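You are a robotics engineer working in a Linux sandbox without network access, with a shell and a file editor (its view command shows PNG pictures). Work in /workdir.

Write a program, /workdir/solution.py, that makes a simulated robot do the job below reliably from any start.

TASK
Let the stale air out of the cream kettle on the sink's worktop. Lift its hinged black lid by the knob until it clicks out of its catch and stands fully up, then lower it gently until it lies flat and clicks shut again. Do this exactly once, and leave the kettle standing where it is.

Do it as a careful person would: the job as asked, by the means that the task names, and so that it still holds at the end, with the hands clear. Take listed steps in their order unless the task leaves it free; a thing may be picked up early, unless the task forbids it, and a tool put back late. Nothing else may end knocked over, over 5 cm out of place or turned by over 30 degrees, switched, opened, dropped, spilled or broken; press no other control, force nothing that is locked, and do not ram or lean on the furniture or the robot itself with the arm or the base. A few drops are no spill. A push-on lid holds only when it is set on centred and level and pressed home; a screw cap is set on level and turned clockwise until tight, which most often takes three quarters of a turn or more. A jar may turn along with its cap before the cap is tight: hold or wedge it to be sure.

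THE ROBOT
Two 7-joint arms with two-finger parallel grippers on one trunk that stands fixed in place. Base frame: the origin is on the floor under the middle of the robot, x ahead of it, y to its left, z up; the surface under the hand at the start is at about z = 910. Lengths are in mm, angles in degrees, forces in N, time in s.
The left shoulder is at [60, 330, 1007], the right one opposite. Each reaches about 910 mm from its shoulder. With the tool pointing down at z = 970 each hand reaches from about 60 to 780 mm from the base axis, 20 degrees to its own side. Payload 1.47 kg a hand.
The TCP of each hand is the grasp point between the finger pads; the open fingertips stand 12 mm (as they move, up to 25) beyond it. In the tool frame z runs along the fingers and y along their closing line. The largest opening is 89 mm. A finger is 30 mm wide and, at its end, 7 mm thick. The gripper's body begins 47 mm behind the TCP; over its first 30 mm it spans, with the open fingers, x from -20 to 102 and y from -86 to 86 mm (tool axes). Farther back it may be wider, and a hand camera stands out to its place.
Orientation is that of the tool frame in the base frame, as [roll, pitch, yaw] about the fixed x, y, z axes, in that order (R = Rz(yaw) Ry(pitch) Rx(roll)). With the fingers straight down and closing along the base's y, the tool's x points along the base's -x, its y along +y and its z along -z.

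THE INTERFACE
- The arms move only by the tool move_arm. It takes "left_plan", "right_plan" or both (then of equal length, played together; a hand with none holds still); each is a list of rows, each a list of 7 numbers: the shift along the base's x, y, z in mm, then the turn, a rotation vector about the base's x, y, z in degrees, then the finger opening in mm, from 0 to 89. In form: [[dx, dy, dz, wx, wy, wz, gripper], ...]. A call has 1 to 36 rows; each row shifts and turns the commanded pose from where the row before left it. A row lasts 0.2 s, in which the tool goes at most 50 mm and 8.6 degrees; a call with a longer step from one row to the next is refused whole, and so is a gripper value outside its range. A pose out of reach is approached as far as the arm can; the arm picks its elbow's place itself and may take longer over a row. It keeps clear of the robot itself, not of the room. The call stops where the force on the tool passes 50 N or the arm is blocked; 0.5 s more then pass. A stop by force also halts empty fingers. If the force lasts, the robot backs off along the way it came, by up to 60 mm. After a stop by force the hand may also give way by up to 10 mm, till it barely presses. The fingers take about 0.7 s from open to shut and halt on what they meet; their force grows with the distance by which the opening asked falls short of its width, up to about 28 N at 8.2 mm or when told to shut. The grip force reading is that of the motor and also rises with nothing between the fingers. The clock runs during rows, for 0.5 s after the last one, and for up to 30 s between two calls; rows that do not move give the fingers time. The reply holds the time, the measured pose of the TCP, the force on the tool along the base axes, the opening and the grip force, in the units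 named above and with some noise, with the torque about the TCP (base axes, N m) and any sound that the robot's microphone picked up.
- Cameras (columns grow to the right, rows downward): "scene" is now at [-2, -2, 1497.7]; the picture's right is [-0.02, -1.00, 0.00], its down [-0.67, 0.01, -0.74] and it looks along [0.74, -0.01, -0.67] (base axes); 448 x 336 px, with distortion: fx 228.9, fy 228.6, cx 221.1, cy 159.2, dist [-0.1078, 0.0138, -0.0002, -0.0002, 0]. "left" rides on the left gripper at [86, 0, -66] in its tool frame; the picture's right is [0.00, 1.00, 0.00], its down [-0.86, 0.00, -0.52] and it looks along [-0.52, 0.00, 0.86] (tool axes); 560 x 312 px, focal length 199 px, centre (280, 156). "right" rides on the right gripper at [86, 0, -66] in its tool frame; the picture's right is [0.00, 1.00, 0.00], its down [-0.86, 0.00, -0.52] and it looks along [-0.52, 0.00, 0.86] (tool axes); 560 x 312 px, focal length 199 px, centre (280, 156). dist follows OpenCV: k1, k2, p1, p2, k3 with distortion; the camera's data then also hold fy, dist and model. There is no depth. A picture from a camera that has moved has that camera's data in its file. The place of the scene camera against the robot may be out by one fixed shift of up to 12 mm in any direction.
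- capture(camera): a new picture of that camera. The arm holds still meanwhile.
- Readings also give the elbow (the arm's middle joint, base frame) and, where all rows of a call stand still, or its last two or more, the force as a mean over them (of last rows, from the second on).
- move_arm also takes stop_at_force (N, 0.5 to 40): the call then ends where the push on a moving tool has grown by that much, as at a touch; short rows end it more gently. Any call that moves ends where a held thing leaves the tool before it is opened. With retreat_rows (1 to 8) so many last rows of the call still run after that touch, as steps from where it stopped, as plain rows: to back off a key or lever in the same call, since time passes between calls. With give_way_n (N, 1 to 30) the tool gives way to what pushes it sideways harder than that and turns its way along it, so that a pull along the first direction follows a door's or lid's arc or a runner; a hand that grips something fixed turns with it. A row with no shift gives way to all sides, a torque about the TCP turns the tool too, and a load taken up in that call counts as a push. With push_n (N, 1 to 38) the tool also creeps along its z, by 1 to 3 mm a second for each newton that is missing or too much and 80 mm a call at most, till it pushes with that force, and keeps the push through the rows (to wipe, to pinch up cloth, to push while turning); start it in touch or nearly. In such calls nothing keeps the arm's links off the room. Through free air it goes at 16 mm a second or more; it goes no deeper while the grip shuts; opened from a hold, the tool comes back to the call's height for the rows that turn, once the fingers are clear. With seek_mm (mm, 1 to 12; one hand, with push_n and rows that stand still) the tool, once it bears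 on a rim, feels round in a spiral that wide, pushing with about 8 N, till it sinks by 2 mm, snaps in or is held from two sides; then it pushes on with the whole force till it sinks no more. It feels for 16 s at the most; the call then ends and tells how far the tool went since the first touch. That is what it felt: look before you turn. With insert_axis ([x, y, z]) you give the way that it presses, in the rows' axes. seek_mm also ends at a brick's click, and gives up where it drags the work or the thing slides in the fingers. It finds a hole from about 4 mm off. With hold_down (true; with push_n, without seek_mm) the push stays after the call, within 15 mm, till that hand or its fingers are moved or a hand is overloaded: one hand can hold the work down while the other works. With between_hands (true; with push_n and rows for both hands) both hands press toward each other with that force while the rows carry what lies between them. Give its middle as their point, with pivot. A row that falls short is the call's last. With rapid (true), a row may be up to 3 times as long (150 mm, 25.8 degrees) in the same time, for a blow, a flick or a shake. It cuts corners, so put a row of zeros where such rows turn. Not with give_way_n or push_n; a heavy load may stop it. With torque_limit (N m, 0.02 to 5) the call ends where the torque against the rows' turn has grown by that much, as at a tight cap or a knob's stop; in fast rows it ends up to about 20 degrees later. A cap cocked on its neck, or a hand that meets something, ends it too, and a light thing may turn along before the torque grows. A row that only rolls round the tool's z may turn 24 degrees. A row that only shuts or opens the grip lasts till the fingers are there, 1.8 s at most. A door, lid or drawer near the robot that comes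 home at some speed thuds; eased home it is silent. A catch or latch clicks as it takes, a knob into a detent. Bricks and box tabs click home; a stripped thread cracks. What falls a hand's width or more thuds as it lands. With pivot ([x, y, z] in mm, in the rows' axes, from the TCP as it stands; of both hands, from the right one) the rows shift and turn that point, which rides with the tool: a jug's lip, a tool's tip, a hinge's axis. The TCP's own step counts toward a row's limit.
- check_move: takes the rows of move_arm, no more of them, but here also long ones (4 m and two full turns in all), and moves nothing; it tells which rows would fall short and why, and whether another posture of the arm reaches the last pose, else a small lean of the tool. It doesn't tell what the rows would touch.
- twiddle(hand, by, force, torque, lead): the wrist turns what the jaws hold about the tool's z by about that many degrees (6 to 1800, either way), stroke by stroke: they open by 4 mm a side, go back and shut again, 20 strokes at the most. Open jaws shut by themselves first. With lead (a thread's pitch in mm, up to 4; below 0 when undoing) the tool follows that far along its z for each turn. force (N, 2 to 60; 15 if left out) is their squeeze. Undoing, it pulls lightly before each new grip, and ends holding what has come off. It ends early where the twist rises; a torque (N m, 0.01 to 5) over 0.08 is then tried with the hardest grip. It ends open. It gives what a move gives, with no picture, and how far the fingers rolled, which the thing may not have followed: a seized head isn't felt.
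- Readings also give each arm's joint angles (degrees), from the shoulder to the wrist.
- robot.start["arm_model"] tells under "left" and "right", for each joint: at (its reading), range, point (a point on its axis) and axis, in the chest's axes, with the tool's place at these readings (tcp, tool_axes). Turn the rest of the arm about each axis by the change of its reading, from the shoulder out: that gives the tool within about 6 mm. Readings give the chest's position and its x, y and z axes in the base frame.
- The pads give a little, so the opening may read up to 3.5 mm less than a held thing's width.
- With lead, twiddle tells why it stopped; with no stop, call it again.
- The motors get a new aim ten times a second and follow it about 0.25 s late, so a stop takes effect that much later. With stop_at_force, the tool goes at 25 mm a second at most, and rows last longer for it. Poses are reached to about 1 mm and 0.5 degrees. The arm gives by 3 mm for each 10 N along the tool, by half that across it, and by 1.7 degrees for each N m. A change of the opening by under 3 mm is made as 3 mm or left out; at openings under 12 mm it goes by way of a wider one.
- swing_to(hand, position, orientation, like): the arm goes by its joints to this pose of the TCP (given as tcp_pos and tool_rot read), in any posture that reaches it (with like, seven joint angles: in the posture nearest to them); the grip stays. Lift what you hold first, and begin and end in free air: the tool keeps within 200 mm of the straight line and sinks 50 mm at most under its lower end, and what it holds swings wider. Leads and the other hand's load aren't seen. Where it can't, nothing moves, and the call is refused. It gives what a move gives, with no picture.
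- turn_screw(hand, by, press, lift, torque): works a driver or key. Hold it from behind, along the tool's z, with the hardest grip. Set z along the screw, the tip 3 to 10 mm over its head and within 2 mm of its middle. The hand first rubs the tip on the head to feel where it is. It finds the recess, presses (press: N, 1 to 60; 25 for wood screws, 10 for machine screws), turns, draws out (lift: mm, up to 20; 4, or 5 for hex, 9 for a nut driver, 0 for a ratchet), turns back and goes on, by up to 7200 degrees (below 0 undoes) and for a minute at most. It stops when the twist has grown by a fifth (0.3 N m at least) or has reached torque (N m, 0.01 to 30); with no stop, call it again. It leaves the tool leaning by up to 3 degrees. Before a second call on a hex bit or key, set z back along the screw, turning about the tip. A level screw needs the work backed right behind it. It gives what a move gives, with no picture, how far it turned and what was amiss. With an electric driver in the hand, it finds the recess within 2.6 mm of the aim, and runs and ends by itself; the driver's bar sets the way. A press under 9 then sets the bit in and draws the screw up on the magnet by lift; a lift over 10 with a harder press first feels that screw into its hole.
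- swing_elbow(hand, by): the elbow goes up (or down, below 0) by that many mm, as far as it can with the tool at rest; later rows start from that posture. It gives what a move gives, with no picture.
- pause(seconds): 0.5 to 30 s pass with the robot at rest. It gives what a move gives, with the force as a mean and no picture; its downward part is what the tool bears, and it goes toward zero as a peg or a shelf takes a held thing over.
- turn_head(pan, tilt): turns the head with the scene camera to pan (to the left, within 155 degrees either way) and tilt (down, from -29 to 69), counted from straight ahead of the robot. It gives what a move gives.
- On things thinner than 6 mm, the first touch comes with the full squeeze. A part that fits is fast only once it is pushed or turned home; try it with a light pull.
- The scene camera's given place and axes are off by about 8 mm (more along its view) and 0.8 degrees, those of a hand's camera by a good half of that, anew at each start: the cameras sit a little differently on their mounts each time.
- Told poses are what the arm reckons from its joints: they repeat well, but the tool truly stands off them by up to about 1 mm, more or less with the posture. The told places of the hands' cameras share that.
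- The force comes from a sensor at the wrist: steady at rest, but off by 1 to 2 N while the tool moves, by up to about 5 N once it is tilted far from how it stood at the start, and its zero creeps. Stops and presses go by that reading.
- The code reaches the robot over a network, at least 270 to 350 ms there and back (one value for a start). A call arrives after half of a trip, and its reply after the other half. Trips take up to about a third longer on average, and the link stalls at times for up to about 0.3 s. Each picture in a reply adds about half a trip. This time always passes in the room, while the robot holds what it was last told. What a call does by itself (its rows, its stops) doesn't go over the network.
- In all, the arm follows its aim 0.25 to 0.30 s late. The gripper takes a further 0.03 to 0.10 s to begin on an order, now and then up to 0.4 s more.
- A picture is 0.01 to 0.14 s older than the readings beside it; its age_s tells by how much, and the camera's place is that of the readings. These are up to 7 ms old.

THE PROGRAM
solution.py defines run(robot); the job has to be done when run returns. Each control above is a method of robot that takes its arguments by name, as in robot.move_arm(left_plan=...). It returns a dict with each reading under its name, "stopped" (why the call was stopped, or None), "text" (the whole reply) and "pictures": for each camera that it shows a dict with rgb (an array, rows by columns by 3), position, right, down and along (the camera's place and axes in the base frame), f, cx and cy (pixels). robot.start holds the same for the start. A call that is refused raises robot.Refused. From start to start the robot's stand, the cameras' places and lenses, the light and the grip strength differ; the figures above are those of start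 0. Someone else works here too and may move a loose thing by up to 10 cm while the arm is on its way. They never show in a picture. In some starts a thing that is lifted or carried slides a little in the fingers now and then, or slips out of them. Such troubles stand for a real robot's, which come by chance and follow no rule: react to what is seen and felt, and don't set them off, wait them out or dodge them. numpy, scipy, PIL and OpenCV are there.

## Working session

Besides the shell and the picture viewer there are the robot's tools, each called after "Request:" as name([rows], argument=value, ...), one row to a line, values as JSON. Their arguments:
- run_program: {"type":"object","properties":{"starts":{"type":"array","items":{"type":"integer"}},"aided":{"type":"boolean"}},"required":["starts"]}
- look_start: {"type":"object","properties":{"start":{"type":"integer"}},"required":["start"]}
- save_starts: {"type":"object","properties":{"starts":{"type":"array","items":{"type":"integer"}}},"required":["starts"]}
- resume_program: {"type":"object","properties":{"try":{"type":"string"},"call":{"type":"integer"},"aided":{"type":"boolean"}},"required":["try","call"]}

Start 0 reads:
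time_s: 0.0
left_tcp_pos: [293.3, 129.3, 1307.9]
left_tool_rot: [179.9, 0.1, 180.0]
left_contact_force: [0.0, 0.0, 0.0]
left_wrist_torque: [0.0, 0.0, 0.0]
left_width: 88.9
left_grip_force: 0.0
left_joint angles: [38.2, -13.0, 1.8, 70.3, 0.4, 122.7, -139.9]
left_elbow: [47.0, 337.9, 1304.1]
right_tcp_pos: [283.4, -150.5, 1308.2]
right_tool_rot: [-180.0, 0.1, 179.9]
right_contact_force: [0.0, 0.0, 0.0]
right_wrist_torque: [0.0, 0.0, 0.0]
right_width: 88.9
right_grip_force: 0.0
right_joint angles: [56.2, -17.2, -11.0, 73.5, -3.9, 123.3, -136.5]
right_elbow: [47.2, -367.1, 1302.0]
chest position: [0.2, -0.1, 1007.0]
chest axes: [[1.0, -0.0004, 0.0], [0.0004, 1.0, 0.0], [0.0, 0.0, 1.0]]
head pan, tilt: [-1.1, 42.4]
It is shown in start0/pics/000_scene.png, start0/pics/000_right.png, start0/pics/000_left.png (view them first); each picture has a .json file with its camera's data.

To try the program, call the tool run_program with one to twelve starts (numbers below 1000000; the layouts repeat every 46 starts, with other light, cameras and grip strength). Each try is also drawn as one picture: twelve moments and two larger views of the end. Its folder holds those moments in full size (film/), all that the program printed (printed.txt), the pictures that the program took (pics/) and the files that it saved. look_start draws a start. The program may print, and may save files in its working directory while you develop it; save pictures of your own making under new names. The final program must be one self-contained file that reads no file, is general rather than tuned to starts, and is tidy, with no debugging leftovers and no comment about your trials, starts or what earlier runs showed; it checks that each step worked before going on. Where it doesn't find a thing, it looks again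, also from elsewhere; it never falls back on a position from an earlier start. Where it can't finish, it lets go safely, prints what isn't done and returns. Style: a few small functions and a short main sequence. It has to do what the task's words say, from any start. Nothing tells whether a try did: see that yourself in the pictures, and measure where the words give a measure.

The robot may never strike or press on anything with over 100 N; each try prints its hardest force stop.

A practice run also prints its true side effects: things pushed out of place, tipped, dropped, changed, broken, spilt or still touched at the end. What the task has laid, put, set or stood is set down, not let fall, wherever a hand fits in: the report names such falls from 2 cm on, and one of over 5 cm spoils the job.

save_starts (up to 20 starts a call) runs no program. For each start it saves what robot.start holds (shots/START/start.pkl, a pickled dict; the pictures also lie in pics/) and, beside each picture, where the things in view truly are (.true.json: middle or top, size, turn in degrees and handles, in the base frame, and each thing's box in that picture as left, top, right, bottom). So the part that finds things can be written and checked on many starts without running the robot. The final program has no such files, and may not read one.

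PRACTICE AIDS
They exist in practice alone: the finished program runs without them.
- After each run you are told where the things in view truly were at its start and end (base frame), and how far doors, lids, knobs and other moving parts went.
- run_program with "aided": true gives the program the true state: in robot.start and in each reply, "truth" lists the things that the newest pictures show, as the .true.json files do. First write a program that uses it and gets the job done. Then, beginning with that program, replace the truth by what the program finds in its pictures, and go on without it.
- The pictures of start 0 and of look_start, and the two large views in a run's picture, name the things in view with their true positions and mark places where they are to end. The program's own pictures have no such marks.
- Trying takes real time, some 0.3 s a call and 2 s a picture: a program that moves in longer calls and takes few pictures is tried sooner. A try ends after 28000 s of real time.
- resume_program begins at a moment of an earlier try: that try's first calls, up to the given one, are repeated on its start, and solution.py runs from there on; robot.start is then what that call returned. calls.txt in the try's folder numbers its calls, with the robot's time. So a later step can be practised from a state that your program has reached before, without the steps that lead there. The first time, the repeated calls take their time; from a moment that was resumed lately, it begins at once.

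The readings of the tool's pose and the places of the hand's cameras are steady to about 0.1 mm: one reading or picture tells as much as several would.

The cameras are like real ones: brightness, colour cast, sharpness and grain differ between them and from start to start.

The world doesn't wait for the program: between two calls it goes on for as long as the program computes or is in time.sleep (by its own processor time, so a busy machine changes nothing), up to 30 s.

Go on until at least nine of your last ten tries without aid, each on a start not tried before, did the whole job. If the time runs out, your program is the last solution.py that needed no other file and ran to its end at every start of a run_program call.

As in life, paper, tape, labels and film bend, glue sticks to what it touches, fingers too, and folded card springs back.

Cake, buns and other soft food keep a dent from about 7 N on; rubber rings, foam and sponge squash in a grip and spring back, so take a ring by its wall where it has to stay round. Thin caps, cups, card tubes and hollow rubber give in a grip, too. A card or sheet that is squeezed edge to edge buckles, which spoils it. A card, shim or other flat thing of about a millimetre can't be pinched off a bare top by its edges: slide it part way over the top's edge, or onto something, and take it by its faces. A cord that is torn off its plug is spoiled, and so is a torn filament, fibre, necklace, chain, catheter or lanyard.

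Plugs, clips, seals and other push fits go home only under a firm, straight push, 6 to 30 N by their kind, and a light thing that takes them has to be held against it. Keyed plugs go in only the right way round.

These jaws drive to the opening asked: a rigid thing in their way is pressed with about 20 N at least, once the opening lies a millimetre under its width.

```bash
cd /workdir; ls -laR . | head -60; cat start0/pics/*.json
```

```text
.:
total 16
drwxr-xr-x  4 agent agent 4096 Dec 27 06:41 .
drwxr-xr-x 22 root  root  4096 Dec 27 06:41 ..
drwxr-xr-x  2 agent agent 4096 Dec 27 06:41 pics
drwxr-xr-x  3 agent agent 4096 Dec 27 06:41 start0

./pics:
total 8
drwxr-xr-x 2 agent agent 4096 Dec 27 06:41 .
drwxr-xr-x 4 agent agent 4096 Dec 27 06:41 ..

./start0:
total 12
drwxr-xr-x 3 agent agent 4096 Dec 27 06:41 .
drwxr-xr-x 4 agent agent 4096 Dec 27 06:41 ..
drwxr-xr-x 2 agent agent 4096 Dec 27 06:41 pics

./start0/pics:
total 676
drwxr-xr-x 2 agent agent   4096 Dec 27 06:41 .
drwxr-xr-x 3 agent agent   4096 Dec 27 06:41 ..
-rw-r--r-- 1 agent agent    192 Jan  1  1970 000_left.json
-rw-r--r-- 1 agent agent 248287 Jan  1  1970 000_left.png
-rw-r--r-- 1 agent agent    194 Jan  1  1970 000_right.json
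-rw-r--r-- 1 agent agent 206815 Jan  1  1970 000_right.png
-rw-r--r-- 1 agent agent    274 Jan  1  1970 000_scene.json
-rw-r--r-- 1 agent agent 211201 Jan  1  1970 000_scene.png
{"position": [206.3, 129.7, 1374.4], "right": [0.0007, 1.0, 0.0028], "down": [0.8548, -0.0021, 0.5189], "along": [0.5189, 0.002, -0.8548], "f": 199.0, "cx": 280.0, "cy": 156.0, "age_s": 0.035}{"position": [196.6, -150.8, 1373.8], "right": [0.0015, 1.0, 0.0012], "down": [0.8549, -0.0019, 0.5188], "along": [0.5188, 0.0002, -0.8549], "f": 199.0, "cx": 280.0, "cy": 156.0, "age_s": 0.023}{"position": [-2.0, -2.0, 1497.7], "right": [-0.0196, -0.9998, 0.0], "down": [-0.6736, 0.0132, -0.739], "along": [0.7388, -0.0145, -0.6738], "f": 228.9, "cx": 221.1, "cy": 159.2, "fy": 228.6, "dist": [-0.1078, 0.0138, -0.0002, -0.0002, 0], "model": "radial", "age_s": 0.047}
```

View /workdir/start0/pics/000_scene.png

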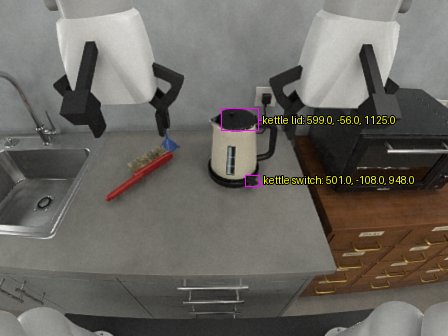

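View /workdir/start0/pics/000_right.png

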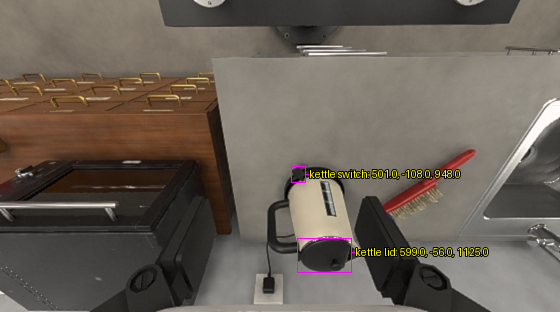

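View /workdir/start0/pics/000_left.png

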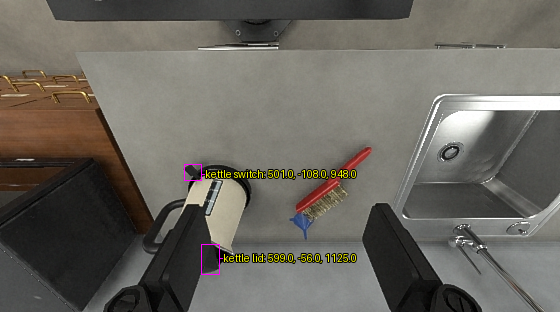

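Request:
save_starts(starts=[0,1,2,3,4,5,6,7,8,9,10,11,12,13,14,15,16,17,18,19])

```text
shots/0: start.pkl, pics/000_scene.true.json, pics/000_right.true.json, pics/000_left.true.json
shots/1: start.pkl, pics/000_scene.true.json, pics/000_right.true.json, pics/000_left.true.json
shots/2: start.pkl, pics/000_scene.true.json, pics/000_right.true.json, pics/000_left.true.json
shots/3: start.pkl, pics/000_scene.true.json, pics/000_right.true.json, pics/000_left.true.json
shots/4: start.pkl, pics/000_scene.true.json, pics/000_right.true.json, pics/000_left.true.json
shots/5: start.pkl, pics/000_scene.true.json, pics/000_right.true.json, pics/000_left.true.json
shots/6: start.pkl, pics/000_scene.true.json, pics/000_right.true.json, pics/000_left.true.json
shots/7: start.pkl, pics/000_scene.true.json, pics/000_right.true.json, pics/000_left.true.json
shots/8: start.pkl, pics/000_scene.true.json, pics/000_right.true.json, pics/000_left.true.json
shots/9: start.pkl, pics/000_scene.true.json, pics/000_right.true.json, pics/000_left.true.json
shots/10: start.pkl, pics/000_scene.true.json, pics/000_right.true.json, pics/000_left.true.json
shots/11: start.pkl, pics/000_scene.true.json, pics/000_right.true.json, pics/000_left.true.json
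shots/12: start.pkl, pics/000_scene.true.json, pics/000_right.true.json, pics/000_left.true.json
shots/13: start.pkl, pics/000_scene.true.json, pics/000_right.true.json, pics/000_left.true.json
shots/14: start.pkl, pics/000_scene.true.json, pics/000_right.true.json, pics/000_left.true.json
shots/15: start.pkl, pics/000_scene.true.json, pics/000_right.true.json, pics/000_left.true.json
shots/16: start.pkl, pics/000_scene.true.json, pics/000_right.true.json, pics/000_left.true.json
shots/17: start.pkl, pics/000_scene.true.json, pics/000_right.true.json, pics/000_left.true.json
shots/18: start.pkl, pics/000_scene.true.json, pics/000_right.true.json, pics/000_left.true.json
shots/19: start.pkl, pics/000_scene.true.json, pics/000_right.true.json, pics/000_left.true.json
```

```bash
cd /workdir; ls -R shots | head -40; cat shots/0/pics/*.true.json; nproc; python3 -V; python3 -c "import cv2,scipy,numpy;print(cv2.__version__,scipy.__version__,numpy.__version__)"; pip list 2>/dev/null
```

```text
shots:
0
1
10
11
12
13
14
15
16
17
18
19
2
3
4
5
6
7
8
9

shots/0:
pics
start.pkl

shots/0/pics:
000_left.json
000_left.png
000_left.true.json
000_right.json
000_right.png
000_right.true.json
000_scene.json
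000_scene.png
000_scene.true.json

shots/1:
pics
start.pkl
{"time_s": 0.0, "things": [{"name": "kettle lid", "centre": [599.0, -56.0, 1125.0], "handles": [[598.0, -39.0, 1148.0]], "moves": "turns", "axis": [1.0, 0.0, 0.0], "pivot": [598.0, -114.0, 1125.0], "now": -0.0, "shut_open": [0.0, 82.0], "box": [201, 244, 219, 274]}, {"name": "kettle switch", "centre": [501.0, -108.0, 948.0], "handles": [[497.0, -110.0, 952.0]], "moves": "turns", "axis": [0.5, -0.87, 0.0], "pivot": [535.0, -88.0, 948.0], "now": 0.0, "shut_open": [0.0, 14.0], "box": [184, 164, 201, 180]}]}{"time_s": 0.0, "things": [{"name": "kettle lid", "centre": [599.0, -56.0, 1125.0], "handles": [[598.0, -39.0, 1148.0]], "moves": "turns", "axis": [1.0, 0.0, 0.0], "pivot": [598.0, -114.0, 1125.0], "now": -0.0, "shut_open": [0.0, 82.0], "box": [297, 238, 351, 272]}, {"name": "kettle switch", "centre": [501.0, -108.0, 948.0], "handles": [[497.0, -110.0, 952.0]], "moves": "turns", "axis": [0.5, -0.87, 0.0], "pivot": [535.0, -88.0, 948.0], "now": 0.0, "shut_open": [0.0, 14.0], "box": [291, 166, 305, 182]}]}{"time_s": 0.0, "things": [{"name": "kettle lid", "centre": [599.0, -56.0, 1125.0], "handles": [[598.0, -39.0, 1148.0]], "moves": "turns", "axis": [1.0, 0.0, 0.0], "pivot": [598.0, -114.0, 1125.0], "now": -0.0, "shut_open": [0.0, 82.0], "box": [221, 108, 258, 130]}, {"name": "kettle switch", "centre": [501.0, -108.0, 948.0], "handles": [[497.0, -110.0, 952.0]], "moves": "turns", "axis": [0.5, -0.87, 0.0], "pivot": [535.0, -88.0, 948.0], "now": 0.0, "shut_open": [0.0, 14.0], "box": [245, 175, 259, 186]}]}2
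Python 3.13.15
4.12.0 1.16.1 2.3.5
```

Request:
save_starts(starts=[20,21,22,23,24,25,26,27,28,29,30,31,32,33])

```text
shots/20: start.pkl, pics/000_scene.true.json, pics/000_right.true.json, pics/000_left.true.json
shots/21: start.pkl, pics/000_scene.true.json, pics/000_right.true.json, pics/000_left.true.json
shots/22: start.pkl, pics/000_scene.true.json, pics/000_right.true.json, pics/000_left.true.json
shots/23: start.pkl, pics/000_scene.true.json, pics/000_right.true.json, pics/000_left.true.json
shots/24: start.pkl, pics/000_scene.true.json, pics/000_right.true.json, pics/000_left.true.json
shots/25: start.pkl, pics/000_scene.true.json, pics/000_right.true.json, pics/000_left.true.json
shots/26: start.pkl, pics/000_scene.true.json, pics/000_right.true.json, pics/000_left.true.json
shots/27: start.pkl, pics/000_scene.true.json, pics/000_right.true.json, pics/000_left.true.json
shots/28: start.pkl, pics/000_scene.true.json, pics/000_right.true.json, pics/000_left.true.json
shots/29: start.pkl, pics/000_scene.true.json, pics/000_right.true.json, pics/000_left.true.json
shots/30: start.pkl, pics/000_scene.true.json, pics/000_right.true.json, pics/000_left.true.json
shots/31: start.pkl, pics/000_scene.true.json, pics/000_right.true.json, pics/000_left.true.json
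shots/32: start.pkl, pics/000_scene.true.json, pics/000_right.true.json, pics/000_left.true.json
shots/33: start.pkl, pics/000_scene.true.json, pics/000_right.true.json, pics/000_left.true.json
```

```bash
cd /workdir; cat > ls_true.py <<'E'
import json,pickle,glob,numpy as np,os
for s in sorted(int(x) for x in os.listdir('shots')):
    st=pickle.load(open(f'shots/{s}/start.pkl','rb'))
    th={}
    for c in ['scene','left','right']:
        for t in json.load(open(f'shots/{s}/pics/000_{c}.true.json'))['things']:
            th.setdefault(t['name'],t)
    l=th.get('kettle lid')
    if l:
        c=np.array(l['centre']);h=np.array(l['handles'][0]);p=np.array(l['pivot'])
        d=(h-p)[:2]
        print(s,l['centre'],'h',h-c,'p',p-c,'ax',l['axis'],l['shut_open'],l['now'],'ang %.0f r %.1f'%(np.degrees(np.arctan2(d[1],d[0])),np.linalg.norm(d)),list(th))
    else: print(s,list(th))
st=pickle.load(open(f'shots/0/start.pkl','rb'))
for k,v in st.items():
    if k!='pictures': print(k,v)
E
python3 ls_true.py
python3 - <<'E'
from PIL import Image,ImageDraw
for k,(a,b) in enumerate([(0,12),(12,24),(24,34)]):
    M=Image.new('RGB',(448*4,336*3))
    for i,s in enumerate(range(a,b)):
        im=Image.open(f'/workdir/shots/{s}/pics/000_scene.png').convert('RGB'); ImageDraw.Draw(im).text((4,4),str(s),fill='yellow')
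        M.paste(im,(448*(i%4),336*(i//4)))
    M.save(f'/workdir/pics/m{k}.png')
E
```

```text
0 [599.0, -56.0, 1125.0] h [-1. 17. 23.] p [ -1. -58.   0.] ax [1.0, 0.0, 0.0] [0.0, 82.0] -0.0 ang 90 r 75.0 ['kettle lid', 'kettle switch']
1 [649.0, -56.0, 1125.0] h [-1. 17. 23.] p [ -1. -58.   0.] ax [1.0, 0.0, 0.0] [0.0, 82.0] -0.0 ang 90 r 75.0 ['kettle lid', 'hand brush', 'kettle switch']
2 [699.0, -6.0, 1125.0] h [-1. 17. 23.] p [ -1. -58.   0.] ax [1.0, 0.0, 0.0] [0.0, 82.0] -0.0 ang 90 r 75.0 ['kettle lid', 'hand brush']
3 [649.0, 44.0, 1125.0] h [-1. 17. 23.] p [ -1. -58.   0.] ax [1.0, 0.0, 0.0] [0.0, 82.0] -0.0 ang 90 r 75.0 ['kettle lid', 'hand brush', 'kettle switch']
4 [649.0, -6.0, 1125.0] h [-1. 17. 23.] p [ -1. -58.   0.] ax [1.0, 0.0, 0.0] [0.0, 82.0] -0.0 ang 90 r 75.0 ['kettle lid', 'hand brush', 'kettle switch']
5 [599.0, -56.0, 1125.0] h [-1. 17. 23.] p [ -1. -58.   0.] ax [1.0, 0.0, 0.0] [0.0, 82.0] -0.0 ang 90 r 75.0 ['kettle lid', 'kettle switch', 'kettle']
6 [649.0, -55.0, 1125.0] h [-1. 16. 23.] p [ -1. -59.   0.] ax [1.0, 0.0, 0.0] [0.0, 82.0] -0.0 ang 90 r 75.0 ['kettle lid', 'hand brush']
7 [699.0, -6.0, 1125.0] h [-1. 17. 23.] p [ -1. -58.   0.] ax [1.0, 0.0, 0.0] [0.0, 82.0] -0.0 ang 90 r 75.0 ['kettle lid', 'hand brush']
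8 [649.0, 44.0, 1125.0] h [-1. 17. 23.] p [ -1. -58.   0.] ax [1.0, 0.0, 0.0] [0.0, 82.0] -0.0 ang 90 r 75.0 ['kettle lid', 'hand brush', 'kettle switch']
9 [649.0, -6.0, 1125.0] h [-1. 17. 23.] p [ -1. -58.   0.] ax [1.0, 0.0, 0.0] [0.0, 82.0] -0.0 ang 90 r 75.0 ['kettle lid', 'hand brush', 'kettle switch']
10 [599.0, -56.0, 1125.0] h [-1. 17. 23.] p [ -1. -58.   0.] ax [1.0, 0.0, 0.0] [0.0, 82.0] -0.0 ang 90 r 75.0 ['kettle lid', 'kettle switch']
11 [649.0, -56.0, 1125.0] h [-1. 17. 23.] p [ -1. -58.   0.] ax [1.0, 0.0, 0.0] [0.0, 82.0] -0.0 ang 90 r 75.0 ['kettle lid', 'hand brush', 'kettle switch']
12 [699.0, -6.0, 1125.0] h [-1. 17. 23.] p [ -1. -58.   0.] ax [1.0, 0.0, 0.0] [0.0, 82.0] -0.0 ang 90 r 75.0 ['kettle lid', 'hand brush']
13 [649.0, 44.0, 1125.0] h [-1. 17. 23.] p [ -1. -58.   0.] ax [1.0, 0.0, 0.0] [0.0, 82.0] -0.0 ang 90 r 75.0 ['kettle lid', 'hand brush', 'kettle switch']
14 [649.0, -6.0, 1125.0] h [-1. 17. 23.] p [ -1. -58.   0.] ax [1.0, 0.0, 0.0] [0.0, 82.0] -0.0 ang 90 r 75.0 ['kettle lid', 'hand brush', 'kettle switch']
15 [599.0, -56.0, 1125.0] h [-1. 17. 23.] p [ -1. -58.   0.] ax [1.0, 0.0, 0.0] [0.0, 82.0] -0.0 ang 90 r 75.0 ['kettle lid', 'kettle switch', 'kettle']
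16 [649.0, -56.0, 1125.0] h [-1. 17. 23.] p [ -1. -58.   0.] ax [1.0, 0.0, 0.0] [0.0, 82.0] -0.0 ang 90 r 75.0 ['kettle lid', 'hand brush']
17 [699.0, -6.0, 1125.0] h [-1. 17. 23.] p [ -1. -58.   0.] ax [1.0, 0.0, 0.0] [0.0, 82.0] -0.0 ang 90 r 75.0 ['kettle lid', 'hand brush']
18 [649.0, 44.0, 1125.0] h [-1. 17. 23.] p [ -1. -58.   0.] ax [1.0, 0.0, 0.0] [0.0, 82.0] -0.0 ang 90 r 75.0 ['kettle lid', 'hand brush', 'kettle switch']
19 [649.0, -6.0, 1125.0] h [-1. 17. 23.] p [ -1. -58.   0.] ax [1.0, 0.0, 0.0] [0.0, 82.0] -0.0 ang 90 r 75.0 ['kettle lid', 'hand brush', 'kettle switch']
20 [599.0, -56.0, 1125.0] h [-1. 17. 23.] p [ -1. -58.   0.] ax [1.0, 0.0, 0.0] [0.0, 82.0] -0.0 ang 90 r 75.0 ['kettle lid', 'kettle switch']
21 [649.0, -56.0, 1125.0] h [-1. 17. 23.] p [ -1. -58.   0.] ax [1.0, 0.0, 0.0] [0.0, 82.0] -0.0 ang 90 r 75.0 ['kettle lid', 'hand brush', 'kettle switch']
22 [699.0, -6.0, 1125.0] h [-1. 17. 23.] p [ -1. -58.   0.] ax [1.0, 0.0, 0.0] [0.0, 82.0] -0.0 ang 90 r 75.0 ['kettle lid', 'hand brush']
23 [649.0, 44.0, 1125.0] h [-1. 17. 23.] p [ -1. -58.   0.] ax [1.0, 0.0, 0.0] [0.0, 82.0] -0.0 ang 90 r 75.0 ['kettle lid', 'hand brush', 'kettle switch']
24 [649.0, -6.0, 1125.0] h [-1. 17. 23.] p [ -1. -58.   0.] ax [1.0, 0.0, 0.0] [0.0, 82.0] -0.0 ang 90 r 75.0 ['kettle lid', 'hand brush', 'kettle switch']
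25 [599.0, -56.0, 1125.0] h [-1. 17. 23.] p [ -1. -58.   0.] ax [1.0, 0.0, 0.0] [0.0, 82.0] -0.0 ang 90 r 75.0 ['kettle lid', 'kettle switch', 'kettle']
26 [649.0, -56.0, 1125.0] h [-1. 17. 23.] p [ -1. -58.   0.] ax [1.0, 0.0, 0.0] [0.0, 82.0] -0.0 ang 90 r 75.0 ['kettle lid', 'hand brush', 'kettle switch']
27 [699.0, -6.0, 1125.0] h [-1. 17. 23.] p [ -1. -58.   0.] ax [1.0, 0.0, 0.0] [0.0, 82.0] -0.0 ang 90 r 75.0 ['kettle lid', 'hand brush']
28 [649.0, 44.0, 1125.0] h [-1. 17. 23.] p [ -1. -58.   0.] ax [1.0, 0.0, 0.0] [0.0, 82.0] -0.0 ang 90 r 75.0 ['kettle lid', 'hand brush', 'kettle switch']
29 [649.0, -5.0, 1125.0] h [-1. 16. 23.] p [ -1. -59.   0.] ax [1.0, 0.0, 0.0] [0.0, 82.0] -0.0 ang 90 r 75.0 ['kettle lid', 'hand brush']
30 [649.0, -56.0, 1125.0] h [-1. 17. 23.] p [ -1. -58.   0.] ax [1.0, 0.0, 0.0] [0.0, 82.0] -0.0 ang 90 r 75.0 ['kettle lid', 'hand brush']
31 [699.0, -6.0, 1125.0] h [-1. 17. 23.] p [ -1. -58.   0.] ax [1.0, 0.0, 0.0] [0.0, 82.0] -0.0 ang 90 r 75.0 ['kettle lid', 'hand brush']
32 [649.0, 44.0, 1125.0] h [-1. 17. 23.] p [ -1. -58.   0.] ax [1.0, 0.0, 0.0] [0.0, 82.0] -0.0 ang 90 r 75.0 ['kettle lid', 'hand brush', 'kettle switch']
33 [649.0, -6.0, 1125.0] h [-1. 17. 23.] p [ -1. -58.   0.] ax [1.0, 0.0, 0.0] [0.0, 82.0] -0.0 ang 90 r 75.0 ['kettle lid', 'hand brush']
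stopped None
text time_s: 0.0
left_tcp_pos: [293.3, 129.3, 1307.9]
left_tool_rot: [179.9, 0.1, 180.0]
left_contact_force: [0.0, 0.0, 0.0]
left_wrist_torque: [0.0, 0.0, 0.0]
left_width: 88.9
left_grip_force: 0.0
left_joint angles: [38.2, -13.0, 1.8, 70.3, 0.4, 122.7, -139.9]
left_elbow: [47.0, 337.9, 1304.1]
right_tcp_pos: [283.4, -150.5, 1308.2]
right_tool_rot: [-180.0, 0.1, 179.9]
right_contact_force: [0.0, 0.0, 0.0]
right_wrist_torque: [0.0, 0.0, 0.0]
right_width: 88.9
right_grip_force: 0.0
right_joint angles: [56.2, -17.2, -11.0, 73.5, -3.9, 123.3, -136.5]
right_elbow: [47.2, -367.1, 1302.0]
chest position: [0.2, -0.1, 1007.0]
chest axes: [[1.0, -0.0004, 0.0], [0.0004, 1.0, 0.0], [0.0, 0.0, 1.0]]
head pan, tilt: [-1.1, 42.4]
time_s 0.0
left_tcp_pos [293.3, 129.3, 1307.9]
left_tool_rot [179.9, 0.1, 180.0]
left_contact_force [0.0, 0.0, 0.0]
left_wrist_torque [0.0, 0.0, 0.0]
left_width 88.9
left_grip_force 0.0
left_joint angles [38.2, -13.0, 1.8, 70.3, 0.4, 122.7, -139.9]
left_elbow [47.0, 337.9, 1304.1]
right_tcp_pos [283.4, -150.5, 1308.2]
right_tool_rot [-180.0, 0.1, 179.9]
right_contact_force [0.0, 0.0, 0.0]
right_wrist_torque [0.0, 0.0, 0.0]
right_width 88.9
right_grip_force 0.0
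right_joint angles [56.2, -17.2, -11.0, 73.5, -3.9, 123.3, -136.5]
right_elbow [47.2, -367.1, 1302.0]
chest position [0.2, -0.1, 1007.0]
chest axes [[1.0, -0.0004, 0.0], [0.0004, 1.0, 0.0], [0.0, 0.0, 1.0]]
head pan, tilt [-1.1, 42.4]
arm_model {'left': {'at': [38.19, -13.0, 1.81, 70.26, 0.36, 122.71, -139.87], 'range': [[-175.0, 175.0], [-116.0, 118.0], [-175.0, 175.0], [-3.0, 181.0], [-175.0, 175.0], [-95.0, 178.0], [-175.0, 175.0]], 'point': [[60.0, 330.0, 0.0], [60.0, 330.0, 0.0], [8.2, 370.8, 285.5], [47.4, 337.8, 297.3], [234.9, 178.4, 547.7], [234.9, 178.4, 547.7], [293.2, 129.5, 450.7]], 'axis': [[0.0, 0.0, -1.0], [0.6183, 0.786, 0.0], [0.1768, -0.1391, -0.9744], [0.6421, 0.7666, 0.0071], [-0.6424, 0.5431, -0.5408], [0.6447, 0.7644, 0.0018], [-0.0015, -0.0011, 1.0]], 'slides': [False, False, False, False, False, False, False], 'tcp': [293.4, 129.7, 300.9], 'tool_axes': [[-1.0, 0.0003, -0.0015], [0.0003, 1.0, 0.0011], [0.0015, 0.0011, -1.0]]}, 'right': {'at': [56.18, -17.19, -11.01, 73.52, -3.95, 123.28, -136.45], 'range': [[-175.0, 175.0], [-116.0, 118.0], [-175.0, 175.0], [-3.0, 181.0], [-175.0, 175.0], [-95.0, 178.0], [-175.0, 175.0]], 'point': [[60.0, -330.0, 0.0], [60.0, -330.0, 0.0], [11.8, -401.9, 279.9], [47.5, -366.6, 295.1], [227.9, -202.6, 547.9], [227.9, -202.6, 547.9], [283.2, -150.3, 450.9]], 'axis': [[0.0, 0.0, 1.0], [-0.8308, 0.5566, 0.0], [-0.1645, -0.2455, 0.9553], [-0.7139, 0.6979, 0.0564], [0.606, 0.5755, 0.5492], [-0.6881, 0.7256, -0.0011], [0.0011, -0.0004, -1.0]], 'slides': [False, False, False, False, False, False, False], 'tcp': [283.3, -150.4, 301.1], 'tool_axes': [[-1.0, 0.0012, -0.0011], [0.0012, 1.0, -0.0004], [0.0011, -0.0004, -1.0]]}}
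```

View /workdir/pics/m0.png

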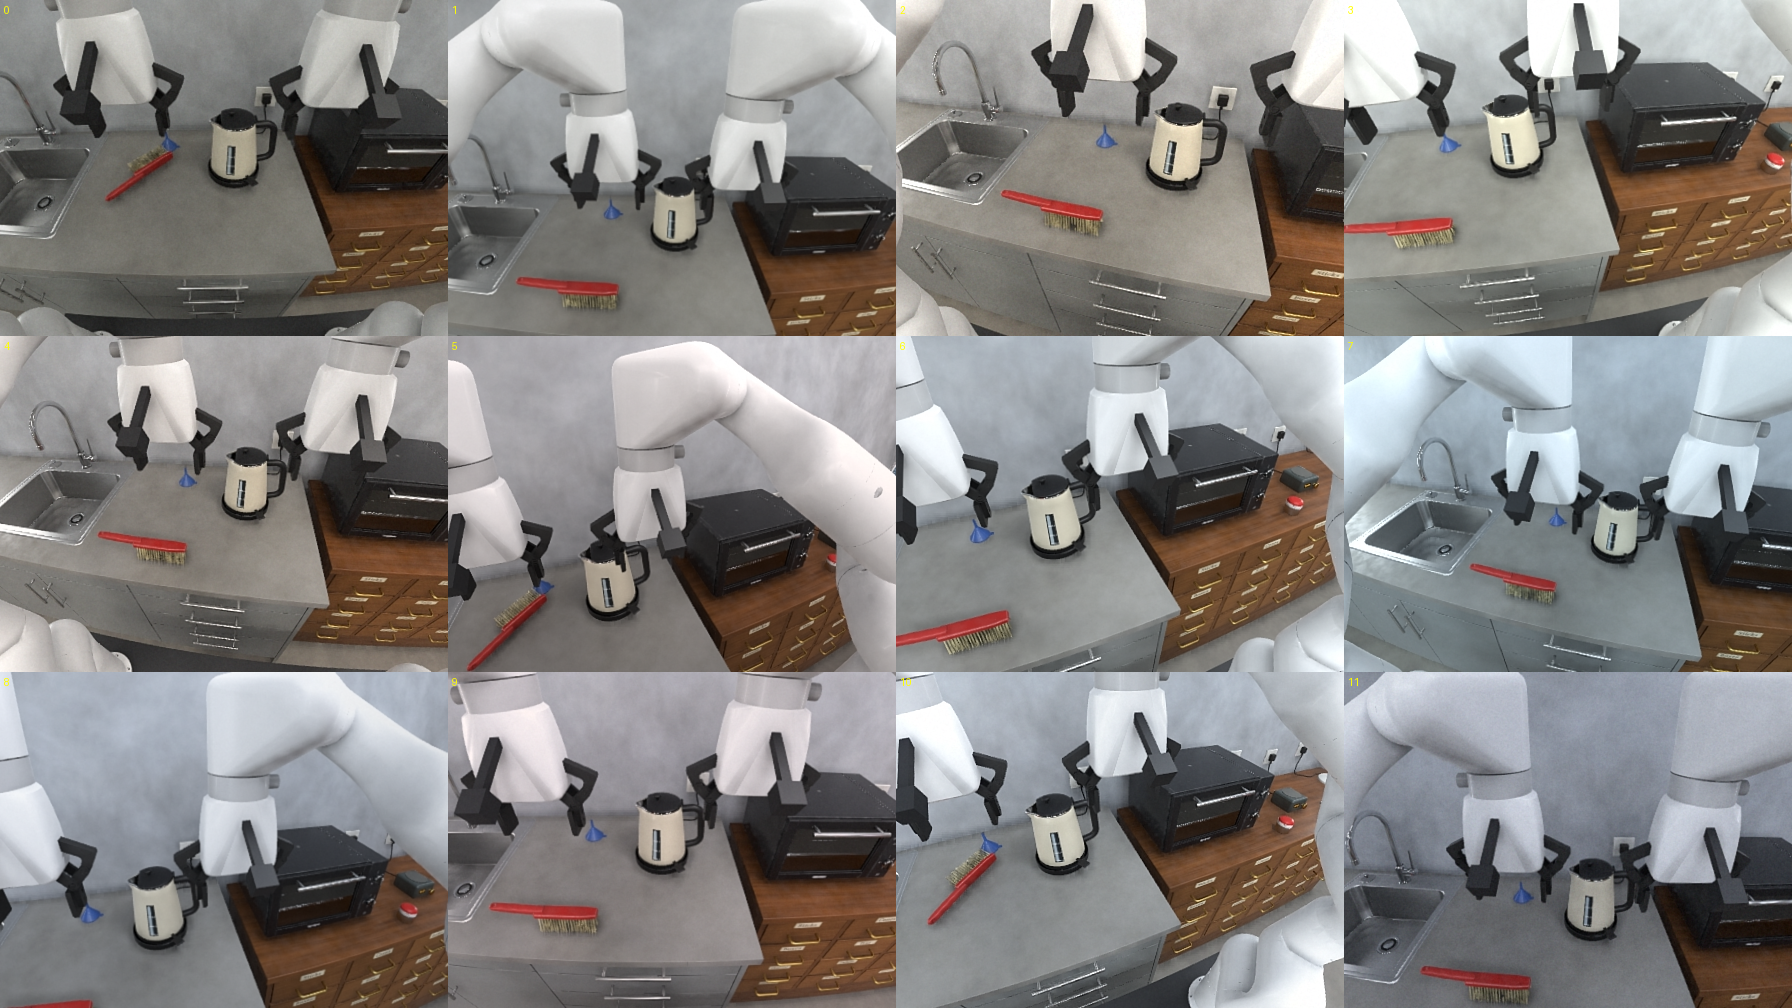

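View /workdir/pics/m1.png

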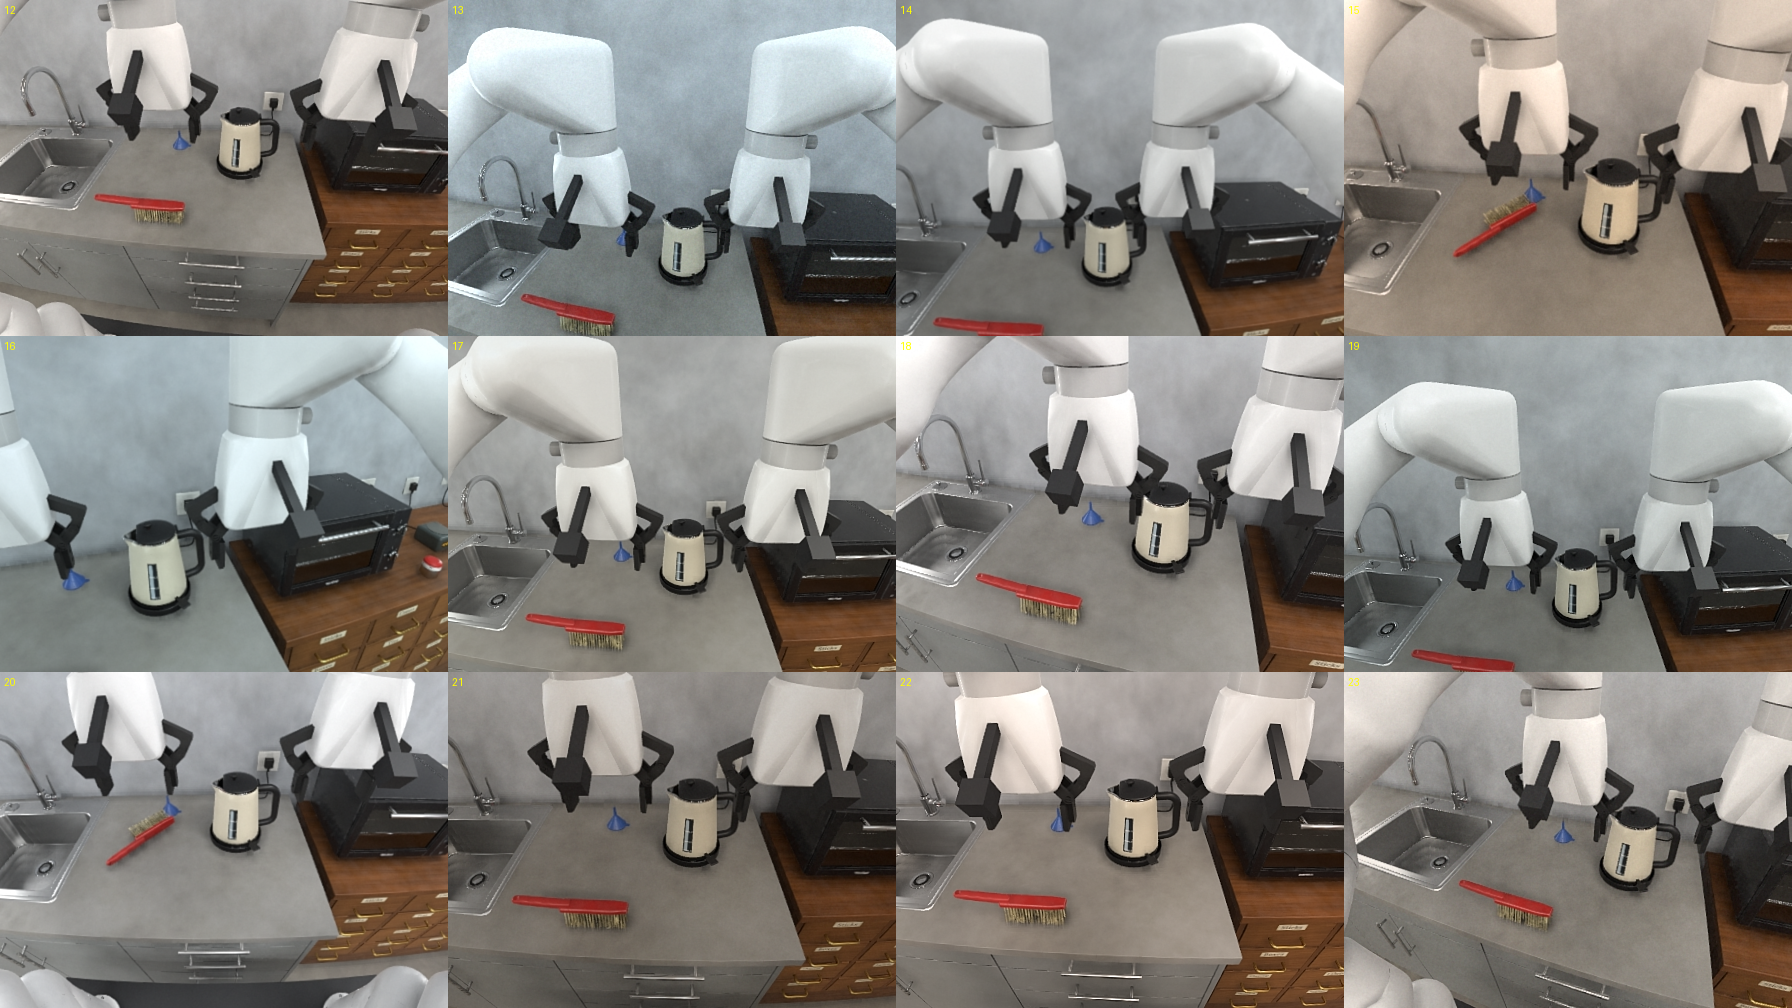

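```bash
cd /workdir; cat shots/5/pics/000_scene.true.json;echo;  cat shots/5/pics/000_right.true.json; echo; cat shots/5/pics/000_left.true.json; echo; cat shots/1/pics/000_scene.true.json; python3 - <<'E'
import pickle
for s in range(34):
    st=pickle.load(open(f'/workdir/shots/{s}/start.pkl','rb'))
    print(s,st['left_tcp_pos'],st['left_tool_rot'],st['right_tcp_pos'],st['right_tool_rot'],st['chest position'],st['head pan, tilt'],st['pictures']['scene']['position'],st['pictures']['scene']['f'],st['pictures']['left']['f'])
print({k:(v if k!='rgb' else v.shape) for k,v in st['pictures']['scene'].items()})
print({k:(v if k!='rgb' else v.shape) for k,v in st['pictures']['left'].items()})
E
```

```text
{"time_s": 0.0, "things": [{"name": "kettle lid", "centre": [599.0, -56.0, 1125.0], "handles": [[598.0, -39.0, 1148.0]], "moves": "turns", "axis": [1.0, 0.0, 0.0], "pivot": [598.0, -114.0, 1125.0], "now": -0.0, "shut_open": [0.0, 82.0], "box": [142, 204, 179, 226]}, {"name": "kettle switch", "centre": [501.0, -108.0, 948.0], "handles": [[497.0, -110.0, 952.0]], "moves": "turns", "axis": [0.5, -0.87, 0.0], "pivot": [535.0, -88.0, 948.0], "now": 0.0, "shut_open": [0.0, 14.0], "box": [177, 267, 192, 279]}, {"name": "kettle", "centre": [598.0, -84.0, 1024.0], "size": [219.0, 156.0, 196.0], "yaw": -90.0, "tilt": 0, "foot_top_z": [926.0, 1122.0], "handles": [[598.0, -177.0, 1039.0]], "box": [130, 207, 203, 280]}]}
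{"time_s": 0.0, "things": [{"name": "kettle lid", "centre": [599.0, -56.0, 1125.0], "handles": [[598.0, -39.0, 1148.0]], "moves": "turns", "axis": [1.0, 0.0, 0.0], "pivot": [598.0, -114.0, 1125.0], "now": -0.0, "shut_open": [0.0, 82.0], "box": [281, 237, 336, 272]}, {"name": "kettle switch", "centre": [501.0, -108.0, 948.0], "handles": [[497.0, -110.0, 952.0]], "moves": "turns", "axis": [0.5, -0.87, 0.0], "pivot": [535.0, -88.0, 948.0], "now": 0.0, "shut_open": [0.0, 14.0], "box": [278, 162, 293, 178]}, {"name": "kettle", "centre": [598.0, -84.0, 1024.0], "size": [219.0, 156.0, 196.0], "yaw": -90.0, "tilt": 0, "foot_top_z": [926.0, 1122.0], "handles": [[598.0, -177.0, 1039.0]], "box": [251, 170, 351, 265]}]}
{"time_s": 0.0, "things": [{"name": "kettle lid", "centre": [599.0, -56.0, 1125.0], "handles": [[598.0, -39.0, 1148.0]], "moves": "turns", "axis": [1.0, 0.0, 0.0], "pivot": [598.0, -114.0, 1125.0], "now": -0.0, "shut_open": [0.0, 82.0], "box": [188, 233, 228, 269]}, {"name": "kettle switch", "centre": [501.0, -108.0, 948.0], "handles": [[497.0, -110.0, 952.0]], "moves": "turns", "axis": [0.5, -0.87, 0.0], "pivot": [535.0, -88.0, 948.0], "now": 0.0, "shut_open": [0.0, 14.0], "box": [190, 159, 208, 176]}, {"name": "kettle", "centre": [598.0, -84.0, 1024.0], "size": [219.0, 156.0, 196.0], "yaw": -90.0, "tilt": 0, "foot_top_z": [926.0, 1122.0], "handles": [[598.0, -177.0, 1039.0]], "box": [183, 167, 253, 262]}]}
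{"time_s": 0.0, "things": [{"name": "kettle lid", "centre": [649.0, -56.0, 1125.0], "handles": [[648.0, -39.0, 1148.0]], "moves": "turns", "axis": [1.0, 0.0, 0.0], "pivot": [648.0, -114.0, 1125.0], "now": -0.0, "shut_open": [0.0, 82.0], "box": [215, 176, 247, 196]}, {"name": "hand brush", "centre": [378.0, 250.0, 949.0], "size": [284.0, 36.0, 78.0], "yaw": -90.0, "tilt": 0, "foot_top_z": [910.0, 988.0], "handles": [[378.0, 334.0, 973.0]], "box": [68, 277, 171, 297]}, {"name": "kettle switch", "centre": [551.0, -108.0, 948.0], "handles": [[547.0, -110.0, 952.0]], "moves": "turns", "axis": [0.5, -0.87, 0.0], "pivot": [585.0, -88.0, 948.0], "now": 0.0, "shut_open": [0.0, 14.0], "box": [238, 239, 250, 250]}]}0 [293.3, 129.3, 1307.9] [179.9, 0.1, 180.0] [283.4, -150.5, 1308.2] [-180.0, 0.1, 179.9] [0.2, -0.1, 1007.0] [-1.1, 42.4] [  -2.    -2.  1497.7] 228.9 199.0
1 [310.7, 77.8, 1308.0] [-180.0, -0.1, -180.0] [293.1, -128.6, 1308.4] [-180.0, 0.0, -180.0] [0.0, -0.1, 1007.0] [-1.2, 26.2] [   9.9   -2.4 1527.8] 228.8 199.0
2 [303.3, 101.6, 1331.6] [180.0, 0.0, 179.8] [285.3, -143.8, 1335.2] [-180.0, -0.1, -179.9] [0.0, -0.2, 1007.1] [14.7, 38.8] [  -2.    26.1 1504. ] 277.2 199.0
3 [286.0, 143.8, 1308.7] [180.0, 0.1, 180.0] [311.3, -76.1, 1308.1] [-180.0, 0.0, 180.0] [0.0, 0.1, 1007.1] [-8.0, 43.1] [  -3.7  -13.9 1496.4] 243.5 199.0
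4 [294.2, 126.9, 1308.2] [-180.0, 0.0, 180.0] [296.9, -119.8, 1308.5] [-180.0, 0.0, -180.0] [0.2, 0.0, 1006.9] [7.6, 40.3] [-9.0000e-01  1.3400e+01  1.5013e+03] 225.0 199.0
5 [303.1, 102.2, 1308.3] [179.9, 0.0, 179.6] [296.3, -120.7, 1307.6] [180.0, 0.0, 180.0] [-0.1, 0.1, 1006.9] [-20.6, 23.1] [   4.   -39.9 1533.9] 224.0 199.0
6 [303.7, 102.5, 1307.8] [179.9, 0.0, -179.9] [284.0, -148.6, 1308.3] [180.0, 0.0, -179.9] [-0.1, -0.1, 1007.1] [-20.8, 34.0] [  -1.8  -38.1 1512.8] 261.2 199.0
7 [293.2, 128.6, 1307.9] [180.0, -0.1, 179.9] [306.4, -93.9, 1308.3] [180.0, 0.0, 179.9] [0.1, -0.1, 1007.1] [12.8, 29.7] [   5.4   24.4 1521.1] 231.0 199.0
8 [280.1, 154.9, 1338.6] [180.0, 0.0, -180.0] [302.9, -104.3, 1307.8] [180.0, 0.0, 180.0] [-0.1, 0.1, 1006.9] [-12.8, 23.0] [   8.5  -25.2 1534.1] 238.3 199.0
9 [280.1, 155.1, 1308.1] [-180.0, 0.0, 179.9] [295.2, -123.5, 1308.2] [-180.0, 0.0, 180.0] [-0.2, -0.1, 1007.1] [-0.9, 37.6] [   2.4   -1.6 1506.3] 251.1 199.0
10 [307.4, 90.4, 1308.0] [180.0, 0.0, 180.0] [282.8, -150.3, 1307.8] [-179.9, 0.1, 180.0] [-0.1, -0.0, 1007.0] [-20.3, 39.6] [  -5.8  -35.7 1502.5] 234.0 199.0
11 [305.1, 97.7, 1307.7] [180.0, 0.0, 179.9] [289.0, -138.5, 1308.4] [179.9, 0.1, -180.0] [-0.3, 0.1, 1007.0] [2.1, 24.3] [  10.8    4.1 1531.6] 245.5 199.0
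12 [294.7, 127.8, 1308.4] [180.0, 0.0, -179.9] [288.0, -140.3, 1308.1] [-180.0, 0.0, -180.0] [-0.0, -0.1, 1007.1] [4.3, 38.5] [1.3000e+00 7.8000e+00 1.5045e+03] 229.9 199.0
13 [280.1, 154.3, 1308.3] [180.0, 0.0, 179.9] [308.5, -86.1, 1308.1] [-180.0, 0.0, 179.9] [-0.1, -0.0, 1007.0] [7.7, 19.1] [  11.4   15.4 1541.8] 221.9 199.0
14 [302.6, 105.4, 1308.2] [180.0, 0.0, 180.0] [303.6, -100.6, 1308.3] [180.0, 0.0, -180.0] [0.2, -0.1, 1006.8] [-3.0, 18.5] [  12.4   -6.1 1543. ] 230.2 199.0
15 [307.5, 89.3, 1308.3] [180.0, 0.0, 179.9] [291.3, -133.9, 1308.1] [180.0, 0.0, 179.9] [-0.2, 0.1, 1007.0] [5.9, 31.9] [   6.1   11.3 1516.7] 280.4 199.0
16 [300.8, 110.9, 1308.1] [180.0, 0.0, 179.9] [273.6, -167.6, 1308.0] [180.0, -0.1, 179.9] [-0.1, -0.2, 1007.1] [-16.1, 25.3] [   5.9  -31.1 1529.5] 283.2 199.0
17 [294.8, 125.7, 1308.2] [179.9, 0.0, -180.0] [297.0, -119.5, 1308.3] [179.9, 0.0, -180.0] [0.0, -0.0, 1007.0] [3.2, 23.2] [  11.     6.2 1533.6] 236.7 199.0
18 [295.6, 123.6, 1307.7] [-179.7, -0.3, 179.8] [309.8, -81.4, 1308.3] [-180.0, 0.0, 180.0] [0.1, -0.1, 1006.9] [13.1, 31.8] [   3.9   24.6 1516.9] 281.3 199.0
19 [298.4, 118.4, 1308.7] [-179.9, 0.0, -179.9] [292.9, -129.7, 1307.9] [-180.0, 0.0, 180.0] [0.1, 0.2, 1006.9] [3.2, 17.8] [  12.6    6.5 1544.4] 230.6 199.0
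20 [297.1, 120.7, 1308.9] [-179.9, 0.1, 180.0] [278.3, -158.9, 1308.0] [-180.0, 0.0, 180.0] [-0.0, 0.2, 1007.0] [0.3, 43.0] [-2.7000e+00  5.0000e-01  1.4967e+03] 231.1 199.0
21 [308.0, 89.1, 1308.8] [-179.8, 0.1, -179.9] [292.2, -131.6, 1308.2] [-180.0, 0.0, 179.9] [-0.1, -0.0, 1007.1] [1.7, 39.7] [5.0000e-01 3.1000e+00 1.5024e+03] 269.2 199.0
22 [290.4, 135.0, 1308.6] [180.0, 0.0, -180.0] [297.2, -118.6, 1308.1] [180.0, 0.0, 180.0] [-0.1, 0.0, 1007.0] [3.0, 37.3] [   2.4    5.5 1506.7] 283.9 199.0
23 [287.2, 141.8, 1308.2] [180.0, 0.0, -180.0] [306.2, -94.1, 1308.1] [-180.0, 0.0, 179.9] [-0.0, 0.0, 1006.9] [19.3, 34.8] [-1.4000e+00  3.5200e+01  1.5113e+03] 258.5 199.0
24 [285.9, 144.8, 1308.1] [180.0, 0.0, 179.9] [298.3, -117.1, 1308.1] [-180.0, 0.0, -180.0] [0.0, -0.0, 1006.9] [-10.2, 40.6] [  -1.9  -18.1 1500.9] 277.4 199.0
25 [303.0, 103.9, 1308.2] [180.0, 0.0, 179.9] [289.8, -136.3, 1308.2] [-180.0, -0.1, 180.0] [-0.2, 0.2, 1007.1] [13.7, 23.0] [   8.1   26.8 1534. ] 222.1 199.0
26 [308.4, 88.6, 1308.1] [-180.0, 0.0, -180.0] [295.9, -123.6, 1308.2] [-180.0, 0.0, 179.9] [-0.1, 0.1, 1006.8] [4.2, 21.2] [  11.6    8.3 1537.7] 260.4 199.0
27 [290.2, 137.1, 1308.6] [-179.9, 0.1, -180.0] [298.2, -116.9, 1308.6] [179.9, 0.0, 179.9] [0.1, -0.0, 1007.1] [-17.3, 20.2] [   7.   -33.9 1539.6] 258.8 199.0
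28 [289.5, 138.5, 1308.1] [180.0, 0.0, -180.0] [306.8, -94.2, 1308.8] [179.9, 0.0, 179.9] [-0.0, -0.1, 1006.9] [15.2, 40.2] [  -3.4   26.7 1501.6] 238.7 199.0
29 [303.3, 103.7, 1333.2] [-179.9, 0.0, 180.0] [284.3, -148.5, 1308.4] [179.9, 0.0, -179.9] [-0.1, 0.2, 1007.1] [-9.7, 38.0] [ 5.0000e-01 -1.7600e+01  1.5055e+03] 249.4 199.0
30 [310.8, 80.0, 1308.2] [180.0, 0.1, -179.9] [272.0, -169.3, 1308.0] [180.0, 0.0, -180.0] [-0.0, -0.1, 1006.9] [-2.9, 26.2] [   9.8   -5.7 1527.7] 275.3 199.0
31 [295.3, 122.5, 1308.0] [179.9, 0.1, 179.9] [293.2, -130.5, 1307.7] [-179.9, -0.1, 179.9] [0.0, 0.2, 1007.2] [13.9, 36.4] [3.0000e-01 2.5400e+01 1.5083e+03] 261.5 199.0
32 [290.6, 135.4, 1308.2] [-180.0, 0.0, -180.0] [311.9, -72.3, 1308.0] [-180.0, 0.0, 179.9] [-0.2, -0.1, 1006.9] [8.0, 33.7] [   4.4   15.  1513.5] 252.7 199.0
33 [284.5, 147.4, 1308.3] [-179.8, 0.0, 179.9] [290.1, -135.5, 1307.9] [180.0, 0.0, -179.9] [-0.0, -0.1, 1006.9] [2.6, 39.7] [4.0000e-01 4.8000e+00 1.5024e+03] 230.9 199.0
{'position': array([4.0000e-01, 4.8000e+00, 1.5024e+03]), 'right': array([ 0.0456, -0.999 ,  0.    ]), 'down': array([-0.6378, -0.0291, -0.7697]), 'along': array([ 0.7689,  0.0351, -0.6385]), 'f': 230.9, 'cx': 221.1, 'cy': 159.2, 'fy': 230.6, 'dist': array([-0.1078,  0.0138, -0.0002, -0.0002,  0.    ]), 'model': 'radial', 'age_s': 0.039, 'rgb': (336, 448, 3)}
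{'position': array([ 197.9,  148.2, 1374.9]), 'right': array([ 0.0026,  1.    , -0.0037]), 'down': array([ 8.554e-01, -3.000e-04,  5.180e-01]), 'along': array([ 0.518 , -0.0044, -0.8554]), 'f': 199.0, 'cx': 280.0, 'cy': 156.0, 'age_s': 0.045, 'rgb': (312, 560, 3)}
```

```bash
cd /workdir; cat > base.py <<'E'
import numpy as np, pickle
from scipy.spatial.transform import Rotation as Rot
class Arm:
    def __init__(s, robot, hand):
        s.robot, s.hand, s.last = robot, hand, robot.start
    def pose(s):
        return np.array(s.last[s.hand+'_tcp_pos'],float), Rot.from_euler('xyz', s.last[s.hand+'_tool_rot'], degrees=True)
    def rows(s, rows, **kw):
        s.last = s.robot.move_arm(**{s.hand+'_plan': [[float(v) for v in r] for r in rows]}, **kw)
        return s.last
    def rows_to(s, p, R, grip, step=40, turn=7):
        p0, R0 = s.pose()
        d = np.asarray(p)-p0; w = (R*R0.inv()).as_rotvec(degrees=True)
        n = int(max(1, np.ceil(np.linalg.norm(d)/step), np.ceil(np.linalg.norm(w)/turn)))
        return [[*(d/n), *(w/n), grip]]*n
    def goto(s, p, R, grip, step=40, turn=7, **kw):
        return s.rows(s.rows_to(p,R,grip,step,turn), **kw)
    def show(s, tag):
        r=s.last; h=s.hand
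        print(tag, r['time_s'], r[h+'_tcp_pos'], r[h+'_tool_rot'], 'F', r[h+'_contact_force'], 'T', r[h+'_wrist_torque'], 'w', r[h+'_width'], r[h+'_grip_force'], r['stopped'], {k:v for k,v in r.items() if 'sound' in k or 'heard' in k}, [t['now'] for t in r.get('truth',[]) if t['name']=='kettle lid'])
def frame(x, z):
    x=np.array(x,float); z=np.array(z,float); z/=np.linalg.norm(z); x-=z*(x@z); x/=np.linalg.norm(x)
    return Rot.from_matrix(np.c_[x,np.cross(z,x),z])
E
cat base.py > solution.py; cat >> solution.py <<'E'
def run(robot):
    print(robot.start['truth'])
    lid=[t for t in robot.start['truth'] if t['name']=='kettle lid'][0]
    k=np.array(lid['handles'][0])
    a=Arm(robot,'right')
    R=frame([0,1,0],[0,0,-1])
    r=a.goto(k+[0,0,120],R,89); print(r['text']); print(list(r), list(r['pictures']))
    r=robot.capture(camera='right'); print(r['text']); print(list(r), list(r['pictures']))
    r=robot.capture(camera='scene')
    r=a.goto(k+[0,0,60],R,89); a.show('60')
    r=robot.capture(camera='right')
    r=a.goto(k+[0,0,30],R,60); a.show('30')
    r=robot.capture(camera='right')
    r=a.goto(k+[0,0,100],R,89); a.show('100')
    b=Arm(robot,'left')
    r=b.goto(k+[-170,130,10],frame([0,0,1],[0.8,-0.6,-0.5]),89); b.show('left')
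    r=robot.capture(camera='left')
    r=robot.capture(camera='scene')
E
```

```text
(no output)
```

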